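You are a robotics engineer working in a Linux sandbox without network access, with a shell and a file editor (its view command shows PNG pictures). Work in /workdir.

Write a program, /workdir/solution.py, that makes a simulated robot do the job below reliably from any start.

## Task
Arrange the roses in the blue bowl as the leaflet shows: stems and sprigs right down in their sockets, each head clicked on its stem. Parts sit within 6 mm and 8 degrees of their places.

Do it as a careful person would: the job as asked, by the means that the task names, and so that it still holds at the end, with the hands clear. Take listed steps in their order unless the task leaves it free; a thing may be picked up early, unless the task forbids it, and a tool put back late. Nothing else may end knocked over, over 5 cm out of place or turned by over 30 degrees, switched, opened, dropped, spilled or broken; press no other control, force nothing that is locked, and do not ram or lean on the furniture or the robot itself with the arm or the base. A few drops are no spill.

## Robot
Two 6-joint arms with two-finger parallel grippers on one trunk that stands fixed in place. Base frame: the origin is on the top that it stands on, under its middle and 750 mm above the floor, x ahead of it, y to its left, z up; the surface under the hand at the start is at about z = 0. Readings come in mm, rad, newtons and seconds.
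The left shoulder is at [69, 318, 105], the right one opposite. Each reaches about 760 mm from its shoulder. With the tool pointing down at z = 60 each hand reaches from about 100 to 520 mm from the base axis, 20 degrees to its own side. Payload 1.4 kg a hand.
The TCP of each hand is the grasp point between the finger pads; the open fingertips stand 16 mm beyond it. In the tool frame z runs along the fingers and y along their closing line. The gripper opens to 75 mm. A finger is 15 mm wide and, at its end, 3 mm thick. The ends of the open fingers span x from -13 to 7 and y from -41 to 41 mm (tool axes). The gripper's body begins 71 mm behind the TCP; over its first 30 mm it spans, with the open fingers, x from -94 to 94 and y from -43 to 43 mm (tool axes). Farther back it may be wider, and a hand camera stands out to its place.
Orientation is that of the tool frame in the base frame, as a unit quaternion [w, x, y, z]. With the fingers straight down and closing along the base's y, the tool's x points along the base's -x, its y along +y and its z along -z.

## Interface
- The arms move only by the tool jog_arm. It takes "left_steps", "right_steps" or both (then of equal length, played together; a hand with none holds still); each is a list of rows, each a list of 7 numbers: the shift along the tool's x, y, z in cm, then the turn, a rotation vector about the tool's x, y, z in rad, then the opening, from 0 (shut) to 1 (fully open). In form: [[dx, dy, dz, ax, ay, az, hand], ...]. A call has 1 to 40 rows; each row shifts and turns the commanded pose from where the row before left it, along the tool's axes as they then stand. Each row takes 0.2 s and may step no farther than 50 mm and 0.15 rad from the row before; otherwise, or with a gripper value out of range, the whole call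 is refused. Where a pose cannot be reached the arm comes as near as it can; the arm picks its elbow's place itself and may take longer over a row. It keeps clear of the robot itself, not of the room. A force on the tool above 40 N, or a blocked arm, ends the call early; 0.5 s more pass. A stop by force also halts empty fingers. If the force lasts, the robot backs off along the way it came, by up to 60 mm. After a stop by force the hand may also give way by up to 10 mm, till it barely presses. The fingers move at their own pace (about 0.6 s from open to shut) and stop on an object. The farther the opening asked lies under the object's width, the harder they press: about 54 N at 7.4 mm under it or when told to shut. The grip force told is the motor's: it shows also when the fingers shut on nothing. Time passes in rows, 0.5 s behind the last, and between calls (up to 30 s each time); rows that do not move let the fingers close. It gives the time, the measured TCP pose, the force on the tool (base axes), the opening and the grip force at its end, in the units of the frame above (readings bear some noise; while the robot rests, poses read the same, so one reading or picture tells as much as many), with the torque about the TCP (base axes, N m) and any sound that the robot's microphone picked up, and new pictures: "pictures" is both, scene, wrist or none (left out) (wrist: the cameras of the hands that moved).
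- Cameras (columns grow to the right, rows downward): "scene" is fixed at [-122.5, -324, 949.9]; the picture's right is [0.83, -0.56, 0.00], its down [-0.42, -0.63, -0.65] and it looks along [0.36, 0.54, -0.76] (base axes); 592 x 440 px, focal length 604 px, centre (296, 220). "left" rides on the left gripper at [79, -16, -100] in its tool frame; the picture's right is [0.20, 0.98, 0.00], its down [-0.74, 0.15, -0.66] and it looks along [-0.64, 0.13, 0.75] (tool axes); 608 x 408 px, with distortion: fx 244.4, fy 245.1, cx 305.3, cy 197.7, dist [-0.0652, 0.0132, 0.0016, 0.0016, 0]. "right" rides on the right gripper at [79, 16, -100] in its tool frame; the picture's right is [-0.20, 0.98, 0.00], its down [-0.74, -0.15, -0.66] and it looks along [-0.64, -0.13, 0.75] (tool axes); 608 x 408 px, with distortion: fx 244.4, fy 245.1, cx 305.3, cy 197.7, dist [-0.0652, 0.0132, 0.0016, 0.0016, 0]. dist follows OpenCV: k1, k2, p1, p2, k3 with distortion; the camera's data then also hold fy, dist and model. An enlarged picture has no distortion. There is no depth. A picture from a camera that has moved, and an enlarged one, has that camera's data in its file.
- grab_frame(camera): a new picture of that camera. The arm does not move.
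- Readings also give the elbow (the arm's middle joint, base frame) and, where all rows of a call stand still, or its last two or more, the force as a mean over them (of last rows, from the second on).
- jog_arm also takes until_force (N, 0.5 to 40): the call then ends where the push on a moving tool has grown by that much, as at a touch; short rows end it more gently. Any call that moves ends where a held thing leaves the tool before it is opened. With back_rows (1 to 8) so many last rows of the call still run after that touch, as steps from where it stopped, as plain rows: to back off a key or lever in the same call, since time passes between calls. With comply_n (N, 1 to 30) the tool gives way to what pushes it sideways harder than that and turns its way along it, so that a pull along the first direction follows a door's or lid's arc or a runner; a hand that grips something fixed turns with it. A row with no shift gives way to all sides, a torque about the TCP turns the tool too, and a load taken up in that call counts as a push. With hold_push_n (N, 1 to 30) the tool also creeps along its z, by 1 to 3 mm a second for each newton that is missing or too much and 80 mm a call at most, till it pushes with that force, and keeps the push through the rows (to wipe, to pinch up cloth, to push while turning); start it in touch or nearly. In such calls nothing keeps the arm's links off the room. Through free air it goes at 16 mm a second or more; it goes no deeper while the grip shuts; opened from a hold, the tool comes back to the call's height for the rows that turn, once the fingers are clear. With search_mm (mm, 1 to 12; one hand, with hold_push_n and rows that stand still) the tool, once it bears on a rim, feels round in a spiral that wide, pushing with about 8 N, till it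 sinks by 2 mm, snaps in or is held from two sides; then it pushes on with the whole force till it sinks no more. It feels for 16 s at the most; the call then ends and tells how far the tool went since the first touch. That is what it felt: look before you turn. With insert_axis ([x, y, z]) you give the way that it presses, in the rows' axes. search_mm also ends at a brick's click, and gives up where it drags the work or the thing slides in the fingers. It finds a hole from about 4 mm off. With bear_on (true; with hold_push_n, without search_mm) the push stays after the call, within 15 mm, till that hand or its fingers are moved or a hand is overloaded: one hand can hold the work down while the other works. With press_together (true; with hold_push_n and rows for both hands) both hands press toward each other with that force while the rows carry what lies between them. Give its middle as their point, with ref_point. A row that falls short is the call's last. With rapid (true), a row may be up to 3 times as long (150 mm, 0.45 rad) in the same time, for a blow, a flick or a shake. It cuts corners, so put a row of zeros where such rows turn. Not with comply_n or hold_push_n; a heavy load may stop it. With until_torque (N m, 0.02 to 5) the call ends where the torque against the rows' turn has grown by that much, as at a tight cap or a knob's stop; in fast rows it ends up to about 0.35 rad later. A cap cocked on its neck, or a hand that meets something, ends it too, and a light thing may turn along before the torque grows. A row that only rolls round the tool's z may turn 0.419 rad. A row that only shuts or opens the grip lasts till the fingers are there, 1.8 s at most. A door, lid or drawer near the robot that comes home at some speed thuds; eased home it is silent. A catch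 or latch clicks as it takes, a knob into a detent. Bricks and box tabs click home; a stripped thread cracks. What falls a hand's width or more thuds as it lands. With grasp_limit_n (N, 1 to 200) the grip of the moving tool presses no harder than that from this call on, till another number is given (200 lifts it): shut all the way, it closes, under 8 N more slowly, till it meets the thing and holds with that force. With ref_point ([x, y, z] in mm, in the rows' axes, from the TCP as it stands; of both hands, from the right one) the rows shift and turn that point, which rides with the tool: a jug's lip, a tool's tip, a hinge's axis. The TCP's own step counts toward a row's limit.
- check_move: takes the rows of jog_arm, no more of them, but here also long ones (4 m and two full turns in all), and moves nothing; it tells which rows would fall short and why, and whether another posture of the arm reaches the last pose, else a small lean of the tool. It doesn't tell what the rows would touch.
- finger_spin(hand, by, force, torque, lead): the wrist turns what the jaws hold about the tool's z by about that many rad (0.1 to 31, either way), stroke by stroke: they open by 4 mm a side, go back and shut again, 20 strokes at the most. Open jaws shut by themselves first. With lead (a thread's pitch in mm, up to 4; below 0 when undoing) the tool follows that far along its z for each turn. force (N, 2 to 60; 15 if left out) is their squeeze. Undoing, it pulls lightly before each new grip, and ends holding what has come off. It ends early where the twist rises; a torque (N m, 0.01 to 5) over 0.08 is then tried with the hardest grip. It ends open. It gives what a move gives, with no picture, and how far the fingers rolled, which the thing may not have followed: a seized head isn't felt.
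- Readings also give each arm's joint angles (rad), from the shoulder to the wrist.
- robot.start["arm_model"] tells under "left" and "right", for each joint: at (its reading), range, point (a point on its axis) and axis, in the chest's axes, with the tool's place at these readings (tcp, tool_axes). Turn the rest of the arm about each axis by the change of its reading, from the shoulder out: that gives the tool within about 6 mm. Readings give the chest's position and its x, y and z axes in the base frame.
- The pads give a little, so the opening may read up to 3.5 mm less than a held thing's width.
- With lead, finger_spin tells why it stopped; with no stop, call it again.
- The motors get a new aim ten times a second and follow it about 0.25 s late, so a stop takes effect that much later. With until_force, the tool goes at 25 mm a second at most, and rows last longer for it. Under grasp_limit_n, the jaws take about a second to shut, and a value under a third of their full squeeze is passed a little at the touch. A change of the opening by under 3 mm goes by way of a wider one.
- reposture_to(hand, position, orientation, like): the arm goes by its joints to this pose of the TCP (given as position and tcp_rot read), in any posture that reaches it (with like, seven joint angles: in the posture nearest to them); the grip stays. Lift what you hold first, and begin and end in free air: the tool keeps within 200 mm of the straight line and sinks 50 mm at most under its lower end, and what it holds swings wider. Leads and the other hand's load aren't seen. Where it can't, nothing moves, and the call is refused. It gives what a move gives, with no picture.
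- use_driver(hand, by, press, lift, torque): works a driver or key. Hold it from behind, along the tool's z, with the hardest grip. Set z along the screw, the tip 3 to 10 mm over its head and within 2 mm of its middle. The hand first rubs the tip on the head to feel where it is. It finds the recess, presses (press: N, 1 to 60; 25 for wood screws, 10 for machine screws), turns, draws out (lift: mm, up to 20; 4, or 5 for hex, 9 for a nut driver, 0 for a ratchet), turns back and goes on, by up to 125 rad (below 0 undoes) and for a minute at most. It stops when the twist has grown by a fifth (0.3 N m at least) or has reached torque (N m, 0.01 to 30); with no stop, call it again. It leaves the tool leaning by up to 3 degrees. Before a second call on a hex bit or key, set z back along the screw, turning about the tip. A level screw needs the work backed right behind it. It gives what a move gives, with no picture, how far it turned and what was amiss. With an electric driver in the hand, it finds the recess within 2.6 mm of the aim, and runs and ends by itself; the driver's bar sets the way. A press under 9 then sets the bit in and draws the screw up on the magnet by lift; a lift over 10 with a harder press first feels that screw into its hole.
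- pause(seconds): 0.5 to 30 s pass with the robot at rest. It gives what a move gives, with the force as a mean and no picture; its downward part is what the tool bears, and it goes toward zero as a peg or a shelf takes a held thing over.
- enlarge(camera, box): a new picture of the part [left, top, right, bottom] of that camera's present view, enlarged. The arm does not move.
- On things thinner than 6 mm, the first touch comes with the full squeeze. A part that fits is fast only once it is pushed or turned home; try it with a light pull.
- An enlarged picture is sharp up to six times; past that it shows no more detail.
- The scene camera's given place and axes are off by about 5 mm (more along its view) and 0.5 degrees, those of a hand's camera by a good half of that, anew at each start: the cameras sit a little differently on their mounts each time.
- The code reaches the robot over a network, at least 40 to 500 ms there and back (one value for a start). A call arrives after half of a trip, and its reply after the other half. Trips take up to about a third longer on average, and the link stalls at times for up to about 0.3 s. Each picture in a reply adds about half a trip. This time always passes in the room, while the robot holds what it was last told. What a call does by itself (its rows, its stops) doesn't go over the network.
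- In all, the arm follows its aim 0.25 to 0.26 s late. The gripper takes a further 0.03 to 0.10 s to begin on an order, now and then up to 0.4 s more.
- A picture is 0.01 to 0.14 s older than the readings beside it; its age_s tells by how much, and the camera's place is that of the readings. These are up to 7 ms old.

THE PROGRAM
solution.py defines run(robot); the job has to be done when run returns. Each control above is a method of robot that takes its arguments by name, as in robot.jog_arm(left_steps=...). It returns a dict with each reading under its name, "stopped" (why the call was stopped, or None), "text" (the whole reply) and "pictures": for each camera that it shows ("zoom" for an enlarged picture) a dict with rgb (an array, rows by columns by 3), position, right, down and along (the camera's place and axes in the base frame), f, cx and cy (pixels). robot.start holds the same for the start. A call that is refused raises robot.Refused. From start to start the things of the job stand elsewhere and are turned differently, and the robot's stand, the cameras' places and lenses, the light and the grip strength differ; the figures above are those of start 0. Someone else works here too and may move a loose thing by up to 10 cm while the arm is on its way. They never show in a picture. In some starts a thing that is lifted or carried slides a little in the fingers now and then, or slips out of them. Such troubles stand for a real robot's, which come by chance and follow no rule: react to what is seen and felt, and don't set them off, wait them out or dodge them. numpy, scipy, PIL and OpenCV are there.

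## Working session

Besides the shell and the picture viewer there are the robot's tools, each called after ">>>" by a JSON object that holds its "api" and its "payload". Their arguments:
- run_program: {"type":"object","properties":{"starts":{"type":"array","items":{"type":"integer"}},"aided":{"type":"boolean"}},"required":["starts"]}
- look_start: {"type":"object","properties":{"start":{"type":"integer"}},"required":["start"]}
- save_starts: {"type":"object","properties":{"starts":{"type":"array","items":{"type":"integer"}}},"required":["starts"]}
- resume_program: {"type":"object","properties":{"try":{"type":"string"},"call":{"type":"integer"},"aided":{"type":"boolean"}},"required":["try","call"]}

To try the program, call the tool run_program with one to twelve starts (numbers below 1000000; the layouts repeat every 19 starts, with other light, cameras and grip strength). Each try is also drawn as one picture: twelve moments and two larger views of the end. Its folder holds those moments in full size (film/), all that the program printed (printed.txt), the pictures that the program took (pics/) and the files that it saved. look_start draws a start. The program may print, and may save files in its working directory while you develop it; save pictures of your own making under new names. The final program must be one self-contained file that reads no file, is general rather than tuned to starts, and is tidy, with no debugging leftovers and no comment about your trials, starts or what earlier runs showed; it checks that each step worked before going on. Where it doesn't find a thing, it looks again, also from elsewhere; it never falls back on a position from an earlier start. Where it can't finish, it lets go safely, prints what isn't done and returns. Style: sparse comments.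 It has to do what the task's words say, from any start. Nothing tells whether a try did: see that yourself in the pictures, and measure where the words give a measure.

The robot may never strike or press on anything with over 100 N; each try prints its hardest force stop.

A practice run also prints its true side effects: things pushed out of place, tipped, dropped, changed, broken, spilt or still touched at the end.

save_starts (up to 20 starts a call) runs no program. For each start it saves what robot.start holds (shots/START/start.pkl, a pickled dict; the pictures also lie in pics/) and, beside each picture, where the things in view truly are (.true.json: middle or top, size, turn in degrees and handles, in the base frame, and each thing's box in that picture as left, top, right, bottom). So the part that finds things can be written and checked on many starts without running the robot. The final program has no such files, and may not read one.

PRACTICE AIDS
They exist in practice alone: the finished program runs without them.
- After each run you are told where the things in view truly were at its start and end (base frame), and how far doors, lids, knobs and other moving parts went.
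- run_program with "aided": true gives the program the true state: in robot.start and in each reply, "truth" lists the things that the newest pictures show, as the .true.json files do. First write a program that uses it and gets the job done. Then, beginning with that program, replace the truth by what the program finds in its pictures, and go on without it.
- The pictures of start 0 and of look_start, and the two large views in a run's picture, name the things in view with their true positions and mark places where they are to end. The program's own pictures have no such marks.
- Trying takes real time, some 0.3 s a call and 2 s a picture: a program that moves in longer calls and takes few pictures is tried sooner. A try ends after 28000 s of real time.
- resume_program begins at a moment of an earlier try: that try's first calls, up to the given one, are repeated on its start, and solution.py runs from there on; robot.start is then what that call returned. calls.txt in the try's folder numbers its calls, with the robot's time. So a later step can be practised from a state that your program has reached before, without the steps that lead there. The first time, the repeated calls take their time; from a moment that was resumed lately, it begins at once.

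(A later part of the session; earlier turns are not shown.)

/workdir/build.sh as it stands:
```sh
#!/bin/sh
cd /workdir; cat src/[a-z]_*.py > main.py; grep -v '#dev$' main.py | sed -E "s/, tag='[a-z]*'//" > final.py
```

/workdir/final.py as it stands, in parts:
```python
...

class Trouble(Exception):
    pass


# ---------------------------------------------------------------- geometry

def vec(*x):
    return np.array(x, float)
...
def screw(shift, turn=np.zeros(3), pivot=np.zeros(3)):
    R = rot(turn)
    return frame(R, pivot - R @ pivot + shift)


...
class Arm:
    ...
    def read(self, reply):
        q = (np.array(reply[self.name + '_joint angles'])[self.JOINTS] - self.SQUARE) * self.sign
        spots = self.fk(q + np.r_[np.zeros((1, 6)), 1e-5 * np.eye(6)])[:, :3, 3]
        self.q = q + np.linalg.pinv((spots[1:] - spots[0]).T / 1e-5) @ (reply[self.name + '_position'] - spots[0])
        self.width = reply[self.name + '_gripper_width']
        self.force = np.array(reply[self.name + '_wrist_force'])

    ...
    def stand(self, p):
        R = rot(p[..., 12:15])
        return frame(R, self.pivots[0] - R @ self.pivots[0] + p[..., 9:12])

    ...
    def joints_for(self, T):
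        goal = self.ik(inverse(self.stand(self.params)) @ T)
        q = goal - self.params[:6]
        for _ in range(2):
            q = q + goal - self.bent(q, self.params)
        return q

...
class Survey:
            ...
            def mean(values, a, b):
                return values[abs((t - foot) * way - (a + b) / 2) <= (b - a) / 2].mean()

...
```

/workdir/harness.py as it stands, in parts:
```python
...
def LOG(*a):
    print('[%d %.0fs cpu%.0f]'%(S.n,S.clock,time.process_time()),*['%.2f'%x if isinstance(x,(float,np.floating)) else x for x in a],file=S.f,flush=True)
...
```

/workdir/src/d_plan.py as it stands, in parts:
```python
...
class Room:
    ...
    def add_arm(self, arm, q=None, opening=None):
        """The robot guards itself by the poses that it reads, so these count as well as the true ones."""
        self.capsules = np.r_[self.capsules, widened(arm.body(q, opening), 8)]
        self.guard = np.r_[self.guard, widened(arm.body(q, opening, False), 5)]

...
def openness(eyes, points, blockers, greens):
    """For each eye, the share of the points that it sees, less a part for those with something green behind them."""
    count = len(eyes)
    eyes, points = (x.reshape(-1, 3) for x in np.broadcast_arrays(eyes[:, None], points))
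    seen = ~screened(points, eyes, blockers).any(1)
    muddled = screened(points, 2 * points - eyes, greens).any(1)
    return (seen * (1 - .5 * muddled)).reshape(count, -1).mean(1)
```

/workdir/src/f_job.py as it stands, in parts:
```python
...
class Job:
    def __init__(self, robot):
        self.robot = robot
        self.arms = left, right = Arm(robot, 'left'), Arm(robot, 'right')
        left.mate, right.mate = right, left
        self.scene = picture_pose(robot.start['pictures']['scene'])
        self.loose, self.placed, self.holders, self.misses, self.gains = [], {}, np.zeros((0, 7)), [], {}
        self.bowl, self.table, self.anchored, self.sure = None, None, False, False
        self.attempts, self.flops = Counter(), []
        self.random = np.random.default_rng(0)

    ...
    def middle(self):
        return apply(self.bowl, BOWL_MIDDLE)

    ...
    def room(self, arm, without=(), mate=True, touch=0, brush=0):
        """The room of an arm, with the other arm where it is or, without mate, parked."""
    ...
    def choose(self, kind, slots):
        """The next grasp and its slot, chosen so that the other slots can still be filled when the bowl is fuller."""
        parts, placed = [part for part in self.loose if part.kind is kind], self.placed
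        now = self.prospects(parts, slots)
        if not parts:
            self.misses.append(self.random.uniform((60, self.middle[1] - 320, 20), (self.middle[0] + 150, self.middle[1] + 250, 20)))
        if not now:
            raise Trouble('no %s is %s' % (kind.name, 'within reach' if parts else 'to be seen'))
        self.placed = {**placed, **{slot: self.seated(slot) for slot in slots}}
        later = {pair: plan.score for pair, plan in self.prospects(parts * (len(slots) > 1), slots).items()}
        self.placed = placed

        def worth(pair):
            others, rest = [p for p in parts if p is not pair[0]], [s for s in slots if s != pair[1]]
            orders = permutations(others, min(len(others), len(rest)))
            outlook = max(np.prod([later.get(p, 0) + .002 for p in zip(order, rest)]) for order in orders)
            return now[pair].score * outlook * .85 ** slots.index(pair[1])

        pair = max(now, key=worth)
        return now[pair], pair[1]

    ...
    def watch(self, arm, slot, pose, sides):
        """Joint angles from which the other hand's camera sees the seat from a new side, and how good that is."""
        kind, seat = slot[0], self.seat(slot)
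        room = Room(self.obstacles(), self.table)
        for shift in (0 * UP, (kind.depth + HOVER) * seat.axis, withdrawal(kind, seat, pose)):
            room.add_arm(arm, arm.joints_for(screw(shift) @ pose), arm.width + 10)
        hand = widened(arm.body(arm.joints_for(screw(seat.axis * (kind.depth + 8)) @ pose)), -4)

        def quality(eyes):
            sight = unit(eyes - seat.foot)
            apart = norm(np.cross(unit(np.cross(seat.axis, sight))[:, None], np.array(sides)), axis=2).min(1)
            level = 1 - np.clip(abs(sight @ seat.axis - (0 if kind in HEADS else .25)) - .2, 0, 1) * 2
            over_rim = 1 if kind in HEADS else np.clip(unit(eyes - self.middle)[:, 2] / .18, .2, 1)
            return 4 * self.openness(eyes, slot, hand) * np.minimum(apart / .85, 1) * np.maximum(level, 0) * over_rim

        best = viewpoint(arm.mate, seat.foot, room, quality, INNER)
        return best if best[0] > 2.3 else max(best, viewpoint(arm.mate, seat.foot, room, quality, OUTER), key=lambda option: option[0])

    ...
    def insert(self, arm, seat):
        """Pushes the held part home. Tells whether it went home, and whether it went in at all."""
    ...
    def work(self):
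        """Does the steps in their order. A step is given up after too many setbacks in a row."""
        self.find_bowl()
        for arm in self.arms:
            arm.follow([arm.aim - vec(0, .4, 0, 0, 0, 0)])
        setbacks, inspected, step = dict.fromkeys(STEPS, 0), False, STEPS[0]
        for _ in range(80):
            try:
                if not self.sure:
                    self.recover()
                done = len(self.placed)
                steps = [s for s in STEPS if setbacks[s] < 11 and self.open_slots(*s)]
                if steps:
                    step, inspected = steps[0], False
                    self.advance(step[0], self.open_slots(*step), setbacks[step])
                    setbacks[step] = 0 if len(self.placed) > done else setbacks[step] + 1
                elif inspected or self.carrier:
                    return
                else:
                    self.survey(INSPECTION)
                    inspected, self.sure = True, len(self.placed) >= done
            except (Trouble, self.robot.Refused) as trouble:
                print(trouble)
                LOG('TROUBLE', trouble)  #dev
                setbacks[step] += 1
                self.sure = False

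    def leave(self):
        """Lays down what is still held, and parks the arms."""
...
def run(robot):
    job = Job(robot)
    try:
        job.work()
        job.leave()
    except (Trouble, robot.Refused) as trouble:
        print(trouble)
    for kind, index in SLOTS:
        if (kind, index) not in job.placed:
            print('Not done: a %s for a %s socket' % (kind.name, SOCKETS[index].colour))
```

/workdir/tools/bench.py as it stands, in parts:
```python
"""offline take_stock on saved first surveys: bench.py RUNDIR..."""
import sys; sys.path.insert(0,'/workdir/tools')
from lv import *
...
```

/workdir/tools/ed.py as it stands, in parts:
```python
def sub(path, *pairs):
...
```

```bash
cd /workdir; cat harness.py | head -120; ls runs/031_start436 | head -30; ls tools
```

```text
"""development wrapper: logging, saved views, truth"""
import main, pickle, time, traceback, json, cv2, os
from main import *
np.set_printoptions(precision=2,suppress=True,linewidth=200)
S=type('S',(),{})(); S.n=0; S.clock=0; S.views=[]; S.slip=None; S.rate=0; S.left=0
def LOG(*a):
    print('[%d %.0fs cpu%.0f]'%(S.n,S.clock,time.process_time()),*['%.2f'%x if isinstance(x,(float,np.floating)) else x for x in a],file=S.f,flush=True)
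def SAVE(job,view,tag):
    k=len(S.views); name='%03d_%s_%s'%(k,tag,view.arm.name[0] if view.arm else 's')
    S.views.append(dict(name=name,view=view,call=S.n,bowl=job.bowl,held=[a.held and a.held.moved(a.pose) for a in job.arms],placed={(k[0].name,k[1]):Part(p.kind,p.line) for k,p in job.placed.items()},loose=[Part(p.kind,p.line) for p in job.loose],tools=[a.pose for a in job.arms]))
    cv2.imwrite('v/'+name+'.png',view.rgb[...,::-1]); flush(2)
def flush(keep=0):
    with open('views.pkl','ab') as f:
        for d in S.views[:len(S.views)-keep]:
            if 'view' in d and (keep==0 or 'wide' not in d['name'] or len(S.views)-int(d['name'][:3])>24):
                v=d.pop('view'); d.update(f=v.f,centre=v.centre,pose=v.pose,screens=v.screens,bodies=v.bodies,gains=v.gains); pickle.dump(d,f)
def HEARD(r):
    return [l for l in r['text'].split('\n') if l.split(':')[0] not in S.keys and 'allow' not in l and 'mean' not in l and 'stops so far' not in l]
def STOCK(job):
    LOG('stock',len(job.loose),'; '.join('%s %s%s'%(p.kind.name[:3],np.round(p.line.foot).astype(int),'' if p.upright else p.line.axis) for p in job.loose))
main.LOG,main.SAVE,main.HEARD,main.STOCK=LOG,SAVE,HEARD,STOCK
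class Spy:
    def __init__(s,r): s.r=r; s.start=r.start; s.Refused=r.Refused
    def __getattr__(s,name):
        def call(**k):
            if name=='jog_arm' and S.slip is not None:
                key=[x for x in k if x.endswith('_steps')][0]; rows=k[key]
                if rows[0][6]==0 and len(rows)>3:
                    if S.slip<len(rows):
                        z=[0]*6; S.n+=1; r=s.r.jog_arm(**{key:rows[:S.slip]+[z+[0]]*2}); w=r[key[:-6]+'_gripper_width']
                        LOG('FAULT: let go at',r[key[:-6]+'_position'],w); S.n+=2; s.r.jog_arm(**{key:[z+[min((w+9)/75,1)]]*4}); r=s.r.jog_arm(**{key:[z+[0]]})
                        r['stopped']='let go for a test'; S.slip=None; return r
                    S.slip-=len(rows)
            S.n+=1; r=getattr(s.r,name)(**k); S.clock=r.get('clock',S.clock)
            if name=='jog_arm' and (r['stopped'] or [h for h in HEARD(r) if h not in ('heard: snap','heard')]): LOG('  reply',r['stopped'],HEARD(r))
            return r
        return call
def wrap(robot,fn):
    os.makedirs('v',exist_ok=True); S.f=open('out.txt','w'); S.truth=robot.start.get('truth'); S.keys=set(robot.start); S.rng=np.random.default_rng(int(robot.start['pictures']['scene']['rgb'].sum()))
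    try: fn(Spy(robot))
    except Exception: LOG(traceback.format_exc()); print(traceback.format_exc()[-300:])
    finally: flush()
def draw(job,extra,name):
    im=np.full((700,1300,3),255,np.uint8)
    sets=[(job.room(job.arms[0],mate=False).capsules,(0,140,0)),(MAST,(90,90,90))]+[(a.body(),c) for a,c in zip(job.arms,((255,0,0),(0,0,255)))]+[(e,(255,0,255)) for e in extra]
    for caps,col in sets:
        ov=im.copy()
        for c in caps:
            for f in (lambda p:(int(400-p[1]*.7),int(560-p[0]*.7)),lambda p:(int(1000-p[1]*.6),int(600-p[2]*.6))):
                cv2.line(ov,f(c[:3]),f(c[3:6]),col,max(1,int(c[6]*1.3)))
        im=cv2.addWeighted(im,.55,ov,.45,0)
    cv2.imwrite(name,im)
_travel=Job.travel
def travel(self,arm,goal,*a):
    try: ok=_travel(self,arm,goal,*a)
    except Trouble: draw(self,[arm.body(goal)],'fail%d.png'%S.n); raise
    if not ok: draw(self,[arm.body(goal)],'fail%d.png'%S.n)
    return ok
Job.travel=travel
_grasp=Job.grasp
def grasp(self,plan):
    S.slip=None; ok=_grasp(self,plan)
    if ok and S.left and S.rng.random()<S.rate: S.slip=int(S.rng.integers(2,24)); S.left-=1
    return ok
Job.grasp=grasp
_stage=Job.stage
def stage(self,*a):
    _stage(self,*a)
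    if S.slip is not None: S.slip=None; S.left+=1
Job.stage=stage
_advance=Job.advance
def advance(self,*a):
    r=self.robot; self.robot=None
    for x in self.arms: x.robot=None
    pickle.dump(self,open('job%03d.pkl'%S.n,'wb')); self.robot=r
    for x in self.arms: x.robot=r
    return _advance(self,*a)
Job.advance=advance
calls.txt
fail1090.png
fail1262.png
fail79.png
film
film.png
job065.pkl
job1006.pkl
job1076.pkl
job1180.pkl
job1216.pkl
job1249.pkl
job1350.pkl
job1447.pkl
job1538.pkl
job154.pkl
job1630.pkl
job1721.pkl
job1818.pkl
job182.pkl
job1835.pkl
job1881.pkl
job1891.pkl
job1985.pkl
job212.pkl
job241.pkl
job273.pkl
job302.pkl
job376.pkl
job446.pkl
aim.py
bench.py
ed.py
lv.py
mont.py
ov.py
st2.py
stock.py
stub.py
sum.py
sv.py
```

```bash
cd /workdir; cat > /tmp/e1.py <<'EOF'
import sys; sys.path.insert(0,'/workdir/tools')
from ed import sub
sub('src/a_base.py',
'''class Trouble(Exception):
    pass
''','''class Trouble(Exception):
    """A step went wrong; the job is looked over and the step tried again."""


class Blocked(Trouble):
    """A part cannot be got at as things stand."""
''')
sub('src/d_plan.py',
'''    count = len(eyes)
    eyes, points''','''    shape = len(eyes), len(points)
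    eyes, points''',
'.reshape(count, -1).mean(1)','.reshape(shape).mean(1)')
sub('src/f_job.py',
'''        self.robot = robot
        self.arms = left''','''        self.robot, self.troubles = robot, (Trouble, robot.Refused, ValueError)  # the last from fits with nothing to go by
        self.arms = left''',
'''            self.misses.append(self.random.uniform((60, self.middle[1] - 320, 20), (self.middle[0] + 150, self.middle[1] + 250, 20)))
        if not now:
            raise Trouble('no %s is %s' % (kind.name, 'within reach' if parts else 'to be seen'))
''','''            self.misses.append(self.random.uniform((60, self.middle[1] - 320, 20), (self.middle[0] + 150, self.middle[1] + 250, 20)))
            raise Trouble('no %s is to be seen' % kind.name)
        if not now:
            raise Blocked('no %s is within reach' % kind.name)
''',
'''            room.add_arm(arm, arm.joints_for(screw(shift) @ pose), arm.width + 10)
''','''            q = arm.joints_for(screw(shift) @ pose)
            if np.isfinite(q).all():
                room.add_arm(arm, q, arm.width + 10)
''',
'''        """Does the steps in their order. A step is given up after too many setbacks in a row."""''',
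'''        """Does the steps in their order. After too many setbacks in a row, a step waits till another part is placed."""''',
'''                    setbacks[step] = 0 if len(self.placed) > done else setbacks[step] + 1
''','''                    setbacks[step] += 1
                    if len(self.placed) > done:
                        setbacks = {s: 0 if s is step else min(count, 8) for s, count in setbacks.items()}
''',
'''            except (Trouble, self.robot.Refused) as trouble:
                print(trouble)
                LOG('TROUBLE', trouble)  #dev
                setbacks[step] += 1
''','''            except self.troubles as trouble:
                print(trouble)
                LOG('TROUBLE', trouble)  #dev
                LOG(__import__('traceback').format_exc()) if isinstance(trouble, ValueError) else 0  #dev
                setbacks[step] += 4 if isinstance(trouble, Blocked) else 1
''',
'''            except (Trouble, self.robot.Refused) as trouble:
                print(trouble)
        print('Not done: bringing''','''            except self.troubles as trouble:
                print(trouble)
        print('Not done: bringing''',
'''    except (Trouble, robot.Refused) as trouble:''','''    except job.troubles as trouble:''')
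EOF
python3 /tmp/e1.py && ./build.sh && diff final.py final_030.py; grep -n "Refused" tools/stub.py harness.py | head
```

```text
23,27c23
<     """A step went wrong; the job is looked over and the step tried again."""
< 
< 
< class Blocked(Trouble):
<     """A part cannot be got at as things stand."""
---
>     pass
1029c1025
<     shape = len(eyes), len(points)
---
>     count = len(eyes)
1033c1029
<     return (seen * (1 - .5 * muddled)).reshape(shape).mean(1)
---
>     return (seen * (1 - .5 * muddled)).reshape(count, -1).mean(1)
1291c1287
<         self.robot, self.troubles = robot, (Trouble, robot.Refused, ValueError)  # the last from fits with nothing to go by
---
>         self.robot = robot
1631d1626
<             raise Trouble('no %s is to be seen' % kind.name)
1633c1628
<             raise Blocked('no %s is within reach' % kind.name)
---
>             raise Trouble('no %s is %s' % (kind.name, 'within reach' if parts else 'to be seen'))
1747,1749c1742
<             q = arm.joints_for(screw(shift) @ pose)
<             if np.isfinite(q).all():
<                 room.add_arm(arm, q, arm.width + 10)
---
>             room.add_arm(arm, arm.joints_for(screw(shift) @ pose), arm.width + 10)
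1974c1967
<         """Does the steps in their order. After too many setbacks in a row, a step waits till another part is placed."""
---
>         """Does the steps in their order. A step is given up after too many setbacks in a row."""
1988,1990c1981
<                     setbacks[step] += 1
<                     if len(self.placed) > done:
<                         setbacks = {s: 0 if s is step else min(count, 8) for s, count in setbacks.items()}
---
>                     setbacks[step] = 0 if len(self.placed) > done else setbacks[step] + 1
1996c1987
<             except self.troubles as trouble:
---
>             except (Trouble, self.robot.Refused) as trouble:
1998c1989
<                 setbacks[step] += 4 if isinstance(trouble, Blocked) else 1
---
>                 setbacks[step] += 1
2013c2004
<             except self.troubles as trouble:
---
>             except (Trouble, self.robot.Refused) as trouble:
2023c2014
<     except job.troubles as trouble:
---
>     except (Trouble, robot.Refused) as trouble:
tools/stub.py:5:    class Refused(Exception): pass
harness.py:23:    def __init__(s,r): s.r=r; s.start=r.start; s.Refused=r.Refused
```

```bash
cd /workdir; grep -c "within reach" runs/*/out.txt runs/*/printed.txt 2>/dev/null | grep -v ':0$'; grep -h -E "TROUBLE" runs/02[5-9]*/out.txt | sed -E 's/^\[[^]]*\] //' | sort | uniq -c | sort -rn | head -20
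```

```text
runs/011_start22/out.txt:1
runs/011_start23/out.txt:1
runs/013_start42/out.txt:1
runs/013_start46/out.txt:7
runs/015_start49/out.txt:1
runs/015_start65/out.txt:2
runs/016_start57/out.txt:8
runs/018_start120/out.txt:1
runs/031_start418/out.txt:5
runs/031_start436/out.txt:11
runs/011_start22/printed.txt:1
runs/011_start23/printed.txt:1
runs/013_start42/printed.txt:1
runs/013_start46/printed.txt:7
runs/015_start49/printed.txt:1
runs/015_start65/printed.txt:2
runs/016_start57/printed.txt:8
runs/018_start120/printed.txt:1
runs/031_start418/printed.txt:5
runs/031_start436/printed.txt:11
     37 TROUBLE the right arm was stopped: out of reach
      4 TROUBLE the left arm was stopped: out of reach
      1 TROUBLE the white head shows from too few sides
      1 TROUBLE the red head shows from too few sides
      1 TROUBLE the red head is not where it was
      1 TROUBLE the left arm was stopped: stopped in row 3 (left hand): the arm was blocked (forearm on the other arm); the commanded pose is now the measured one
```

```bash
cd /workdir; cat > /tmp/e2.py <<'EOF'
import sys; sys.path.insert(0,'/workdir/tools')
from ed import sub
sub('src/a_base.py',
'''    """A step went wrong; the job is looked over and the step tried again."""


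class Blocked(Trouble):
    """A part cannot be got at as things stand."""
''','''    """A step went wrong: the table is looked over and the step is tried again."""
''')
sub('src/f_job.py',
'''            raise Trouble('no %s is to be seen' % kind.name)
        if not now:
            raise Blocked('no %s is within reach' % kind.name)
''','''        if not now:
            raise Trouble('no %s is %s' % (kind.name, 'within reach' if parts else 'to be seen'))
''',
'min(count, 8)','min(count, 9)',
'+= 4 if isinstance(trouble, Blocked) else 1','+= 1',
'for _ in range(80):','for _ in range(90):')
sub('harness.py','r=self.robot; self.robot=None','r=self.robot; t=self.troubles; self.robot=self.troubles=None','self.robot=r\n','self.robot=r; self.troubles=t\n')
EOF
python3 /tmp/e2.py && ./build.sh && diff final.py final_030.py; cp sol_dev.py solution.py; time /tmp/dr.sh a 3; cp final_030.py solution.py
```

```text
23c23
<     """A step went wrong: the table is looked over and the step is tried again."""
---
>     pass
1025c1025
<     shape = len(eyes), len(points)
---
>     count = len(eyes)
1029c1029
<     return (seen * (1 - .5 * muddled)).reshape(shape).mean(1)
---
>     return (seen * (1 - .5 * muddled)).reshape(count, -1).mean(1)
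1287c1287
<         self.robot, self.troubles = robot, (Trouble, robot.Refused, ValueError)  # the last from fits with nothing to go by
---
>         self.robot = robot
1742,1744c1742
<             q = arm.joints_for(screw(shift) @ pose)
<             if np.isfinite(q).all():
<                 room.add_arm(arm, q, arm.width + 10)
---
>             room.add_arm(arm, arm.joints_for(screw(shift) @ pose), arm.width + 10)
1969c1967
<         """Does the steps in their order. After too many setbacks in a row, a step waits till another part is placed."""
---
>         """Does the steps in their order. A step is given up after too many setbacks in a row."""
1974c1972
<         for _ in range(90):
---
>         for _ in range(80):
1983,1985c1981
<                     setbacks[step] += 1
<                     if len(self.placed) > done:
<                         setbacks = {s: 0 if s is step else min(count, 9) for s, count in setbacks.items()}
---
>                     setbacks[step] = 0 if len(self.placed) > done else setbacks[step] + 1
1991c1987
<             except self.troubles as trouble:
---
>             except (Trouble, self.robot.Refused) as trouble:
2008c2004
<             except self.troubles as trouble:
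---
>             except (Trouble, self.robot.Refused) as trouble:
2018c2014
<     except job.troubles as trouble:
---
>     except (Trouble, robot.Refused) as trouble:
== a 3: 15 seated; [412 552s cpu85; low:  w: 
real	1m39.158s
user	1m17.291s
sys	0m9.298s
```

```bash
cd /workdir; grep -n -E "TROUBLE|seated|FAULT|bowl moved|put down| plan | stock " runs/031_start418/out.txt | cut -c1-230 | sed -n 1,75p
```

```text
31:[65 89s cpu32] stock 15 ste [449 360   8]; ste [499 359   8]; ste [394 357   8]; ste [239 357   8]; ste [291 356   8]; ste [343 358   8]; spr [424 294   8]; spr [419 125   8]; spr [494 290   8]; red [143  65   2]; red [493  51 
32:[65 89s cpu37] plan stem [448.64 360.41   8.  ] 0.24 left 36.00 0
48:[96 166s cpu39] seated stem 0
49:[96 166s cpu42] plan stem [499.09 358.8    8.  ] 0.62 left 28.00 2
67:[129 225s cpu44] seated stem 2
68:[129 225s cpu45] plan stem [394.32 357.26   8.  ] 0.62 left 28.00 1
83:[157 268s cpu47] seated stem 1
84:[157 268s cpu50] plan stem [238.6  357.22   8.  ] 0.17 left 52.00 5
102:[192 330s cpu53] seated stem 5
103:[192 330s cpu54] plan stem [290.99 356.47   8.  ] 0.24 left 36.00 3
118:[220 377s cpu56] seated stem 3
119:[220 377s cpu57] plan stem [343.12 357.76   8.  ] 0.62 left 28.00 4
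137:[246 418s cpu59] seated stem 4
138:[246 418s cpu61] plan sprig [494.04 289.84   8.  ] 0.14 left 60.00 6
155:[275 468s cpu63] seated sprig 6
156:[275 468s cpu64] plan sprig [423.5  294.34   8.  ] 0.51 left 28.00 8
162:[288 488s cpu66] FAULT: let go at [321.9, 233.0, 271.3] 29.50
163:[290 488s cpu66] TROUBLE the left arm was stopped: let go for a test
182:[365 612s cpu100] stock 8 spr [419 123   8]; spr [352 235  67][-0.49 -0.47  0.74]; red [143  65   2]; red [494  51   9]; red [493 134   9]; whi [326  52  11]; whi [409  51  11]; whi [480 231   7]
183:[365 612s cpu102] plan sprig [351.97 234.75  66.63] 0.00 left 28.00 8
187:[373 654s cpu102] TROUBLE the fingers missed the sprig
190:[382 672s cpu103] bowl moved [-29.27  41.1    0.  ] -7.56
210:[463 804s cpu147] stock 8 spr [420 123   8]; spr [255 235 166][ 0.22 -0.56 -0.8 ]; red [143  65   2]; red [495  51   8]; red [494 134   8]; whi [327  52  11]; whi [409  52  12]; whi [479 232   8]
211:[463 804s cpu149] plan sprig [420.42 123.38   8.  ] 0.24 left 20.00 7
227:[490 878s cpu151] seated sprig 7
228:[490 878s cpu151] TROUBLE no sprig is within reach
245:[580 1032s cpu190] stock 7 spr [305 200   9]; red [144  65   2]; red [494 135   8]; red [495  51   8]; whi [327  52  10]; whi [409  51  10]; whi [480 231   6]
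246:[580 1032s cpu191] plan sprig [304.72 199.83   8.81] 0.00 right 20.00 8
247:[583 1064s cpu191] TROUBLE the sprig is not where it was
268:[672 1217s cpu243] stock 7 spr [304 201  19]; red [144  65   2]; red [493 135   9]; red [495  51   8]; whi [327  52  10]; whi [409  52  11]; whi [480 231   7]
269:[672 1217s cpu243] plan sprig [303.77 200.61  18.83] 0.00 left 20.00 8
271:[675 1253s cpu244] TROUBLE the sprig is not where it was
292:[764 1398s cpu293] stock 6 red [144  64   2]; red [495  51   8]; red [495 135   7]; whi [327  52  11]; whi [409  52  11]; whi [480 231   7]
293:[764 1398s cpu293] TROUBLE no sprig is to be seen
311:[849 1557s cpu332] stock 7 spr [284 143 168][-0.12  0.5  -0.86]; red [144  65   2]; red [493 134  10]; red [494  51   9]; whi [327  52  11]; whi [409  51  11]; whi [481 231   6]
312:[849 1557s cpu332] TROUBLE no sprig is within reach
332:[935 1726s cpu388] stock 7 spr [255 220 173][ 0.19 -0.36 -0.91]; red [143  64   2]; red [494  51  10]; red [493 135  10]; whi [327  52  10]; whi [410  51  11]; whi [479 232   9]
333:[935 1726s cpu389] TROUBLE no sprig is within reach
352:[1020 1888s cpu435] stock 6 red [143  65   2]; red [494  51   9]; red [493 134   9]; whi [327  52  10]; whi [409  52  11]; whi [479 231   8]
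353:[1020 1888s cpu435] TROUBLE no sprig is to be seen
372:[1104 2042s cpu477] stock 7 spr [298 184  17]; red [143  64   2]; red [495  51   8]; red [494 135   9]; whi [327  51  11]; whi [409  52  11]; whi [479 231   9]
373:[1104 2042s cpu477] plan sprig [297.91 183.84  16.68] 0.00 left 20.00 8
375:[1107 2076s cpu478] TROUBLE the sprig is not where it was
394:[1194 2213s cpu520] stock 7 spr [299 183   3]; red [143  65   2]; red [494 135   8]; red [495  51   8]; whi [326  52  12]; whi [409  52  11]; whi [480 231   7]
395:[1194 2213s cpu520] TROUBLE no sprig is within reach
413:[1279 2365s cpu562] stock 7 spr [290 188  18]; red [144  64   2]; red [495 135   7]; red [495  51   9]; whi [327  52  11]; whi [409  52  12]; whi [481 231   6]
414:[1279 2365s cpu562] plan sprig [289.8  188.23  17.63] 0.00 left 20.00 8
416:[1282 2401s cpu562] TROUBLE the sprig is not where it was
439:[1370 2546s cpu626] stock 7 spr [247 220 177][ 0.27 -0.36 -0.89]; red [143  65   2]; red [495 135   8]; red [495  51   8]; whi [327  52  10]; whi [410  52  11]; whi [480 230  11]
440:[1370 2546s cpu627] TROUBLE no sprig is within reach
461:[1457 2729s cpu697] stock 7 spr [279 205   0]; red [143  65   1]; red [494 135   7]; red [495  51   8]; whi [327  52  10]; whi [409  52  11]; whi [480 232   6]
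462:[1457 2729s cpu702] plan red head [494.46 135.36   7.41] 0.55 left 44.00 0
476:[1483 2806s cpu704] seated red head 0
477:[1483 2806s cpu709] plan red head [143.32  64.64   0.98] 0.67 left 44.00 2
483:[1495 2836s cpu714] FAULT: let go at [242.8, 184.8, 258.6] 45.80
484:[1497 2836s cpu714] TROUBLE the left arm was stopped: let go for a test
510:[1588 3012s cpu770] stock 6 spr [277 200   1]; red [183 167  43][ 0.  0. -1.]; red [495  50   9]; whi [327  52  10]; whi [410  51  11]; whi [481 231  10]
511:[1588 3012s cpu772] plan red head [494.63  50.47   8.59] 0.71 left 44.00 1
515:[1598 3062s cpu773] FAULT: let go at [501.0, 58.0, 39.6] 46.00
516:[1600 3062s cpu773] TROUBLE the left arm was stopped: let go for a test
529:[1628 3121s cpu777] seated red head 1
530:[1628 3121s cpu777] plan red head [183.27 167.    43.05] 0.00 left 132.00 2
560:[1637 3144s cpu795] put down Line(foot=array([160.35, 107.42,  31.29]), axis=array([-0.39, -0.88, -0.27])) 0.00 26
585:[1739 3344s cpu853] stock 5 spr [300 191 177][-0.35  0.   -0.94]; red [163 109  29][-0.45 -0.85 -0.29]; whi [326  52  10]; whi [409  52  11]; whi [479 231   7]
586:[1739 3344s cpu853] plan red head [162.7  108.69  28.51] 0.00 left 105.00 2
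596:[1749 3396s cpu858] put down Line(foot=array([134.15,  65.76,  31.29]), axis=array([ 0.96,  0.04, -0.27])) 0.05 6
624:[1845 3588s cpu900] stock 6 spr [283 200   1]; spr [350 231  64][-0.29 -0.65  0.7 ]; red [135  69  31][ 0.96  0.01 -0.28]; whi [327  52  10]; whi [409  52  10]; whi [480 230   8]
625:[1845 3588s cpu901] plan red head [134.58  68.99  30.59] 0.03 right 90.00 2
638:[1874 3670s cpu903] seated red head 2
639:[1874 3670s cpu906] plan white head [409.33  51.75  10.4 ] 0.66 left 44.00 3
654:[1906 3738s cpu908] seated white head 3
655:[1906 3738s cpu910] plan white head [327.16  51.77  10.31] 0.54 left 52.00 5
672:[1941 3813s cpu914] seated white head 5
673:[1941 3813s cpu914] plan white head [480.06 230.34   8.08] 0.35 left 28.00 4
693:[1978 3879s cpu918] seated white head 4
```

```bash
cd /workdir; cp final.py solution.py; cp final.py final_032.py; rm -rf src_032; cp -r src src_032; python3 -c "import ast;ast.parse(open('solution.py').read())"; grep -n -E "LOG|SAVE|STOCK|#dev|open\(|pickle" solution.py | head
```

```text
(no output)
```

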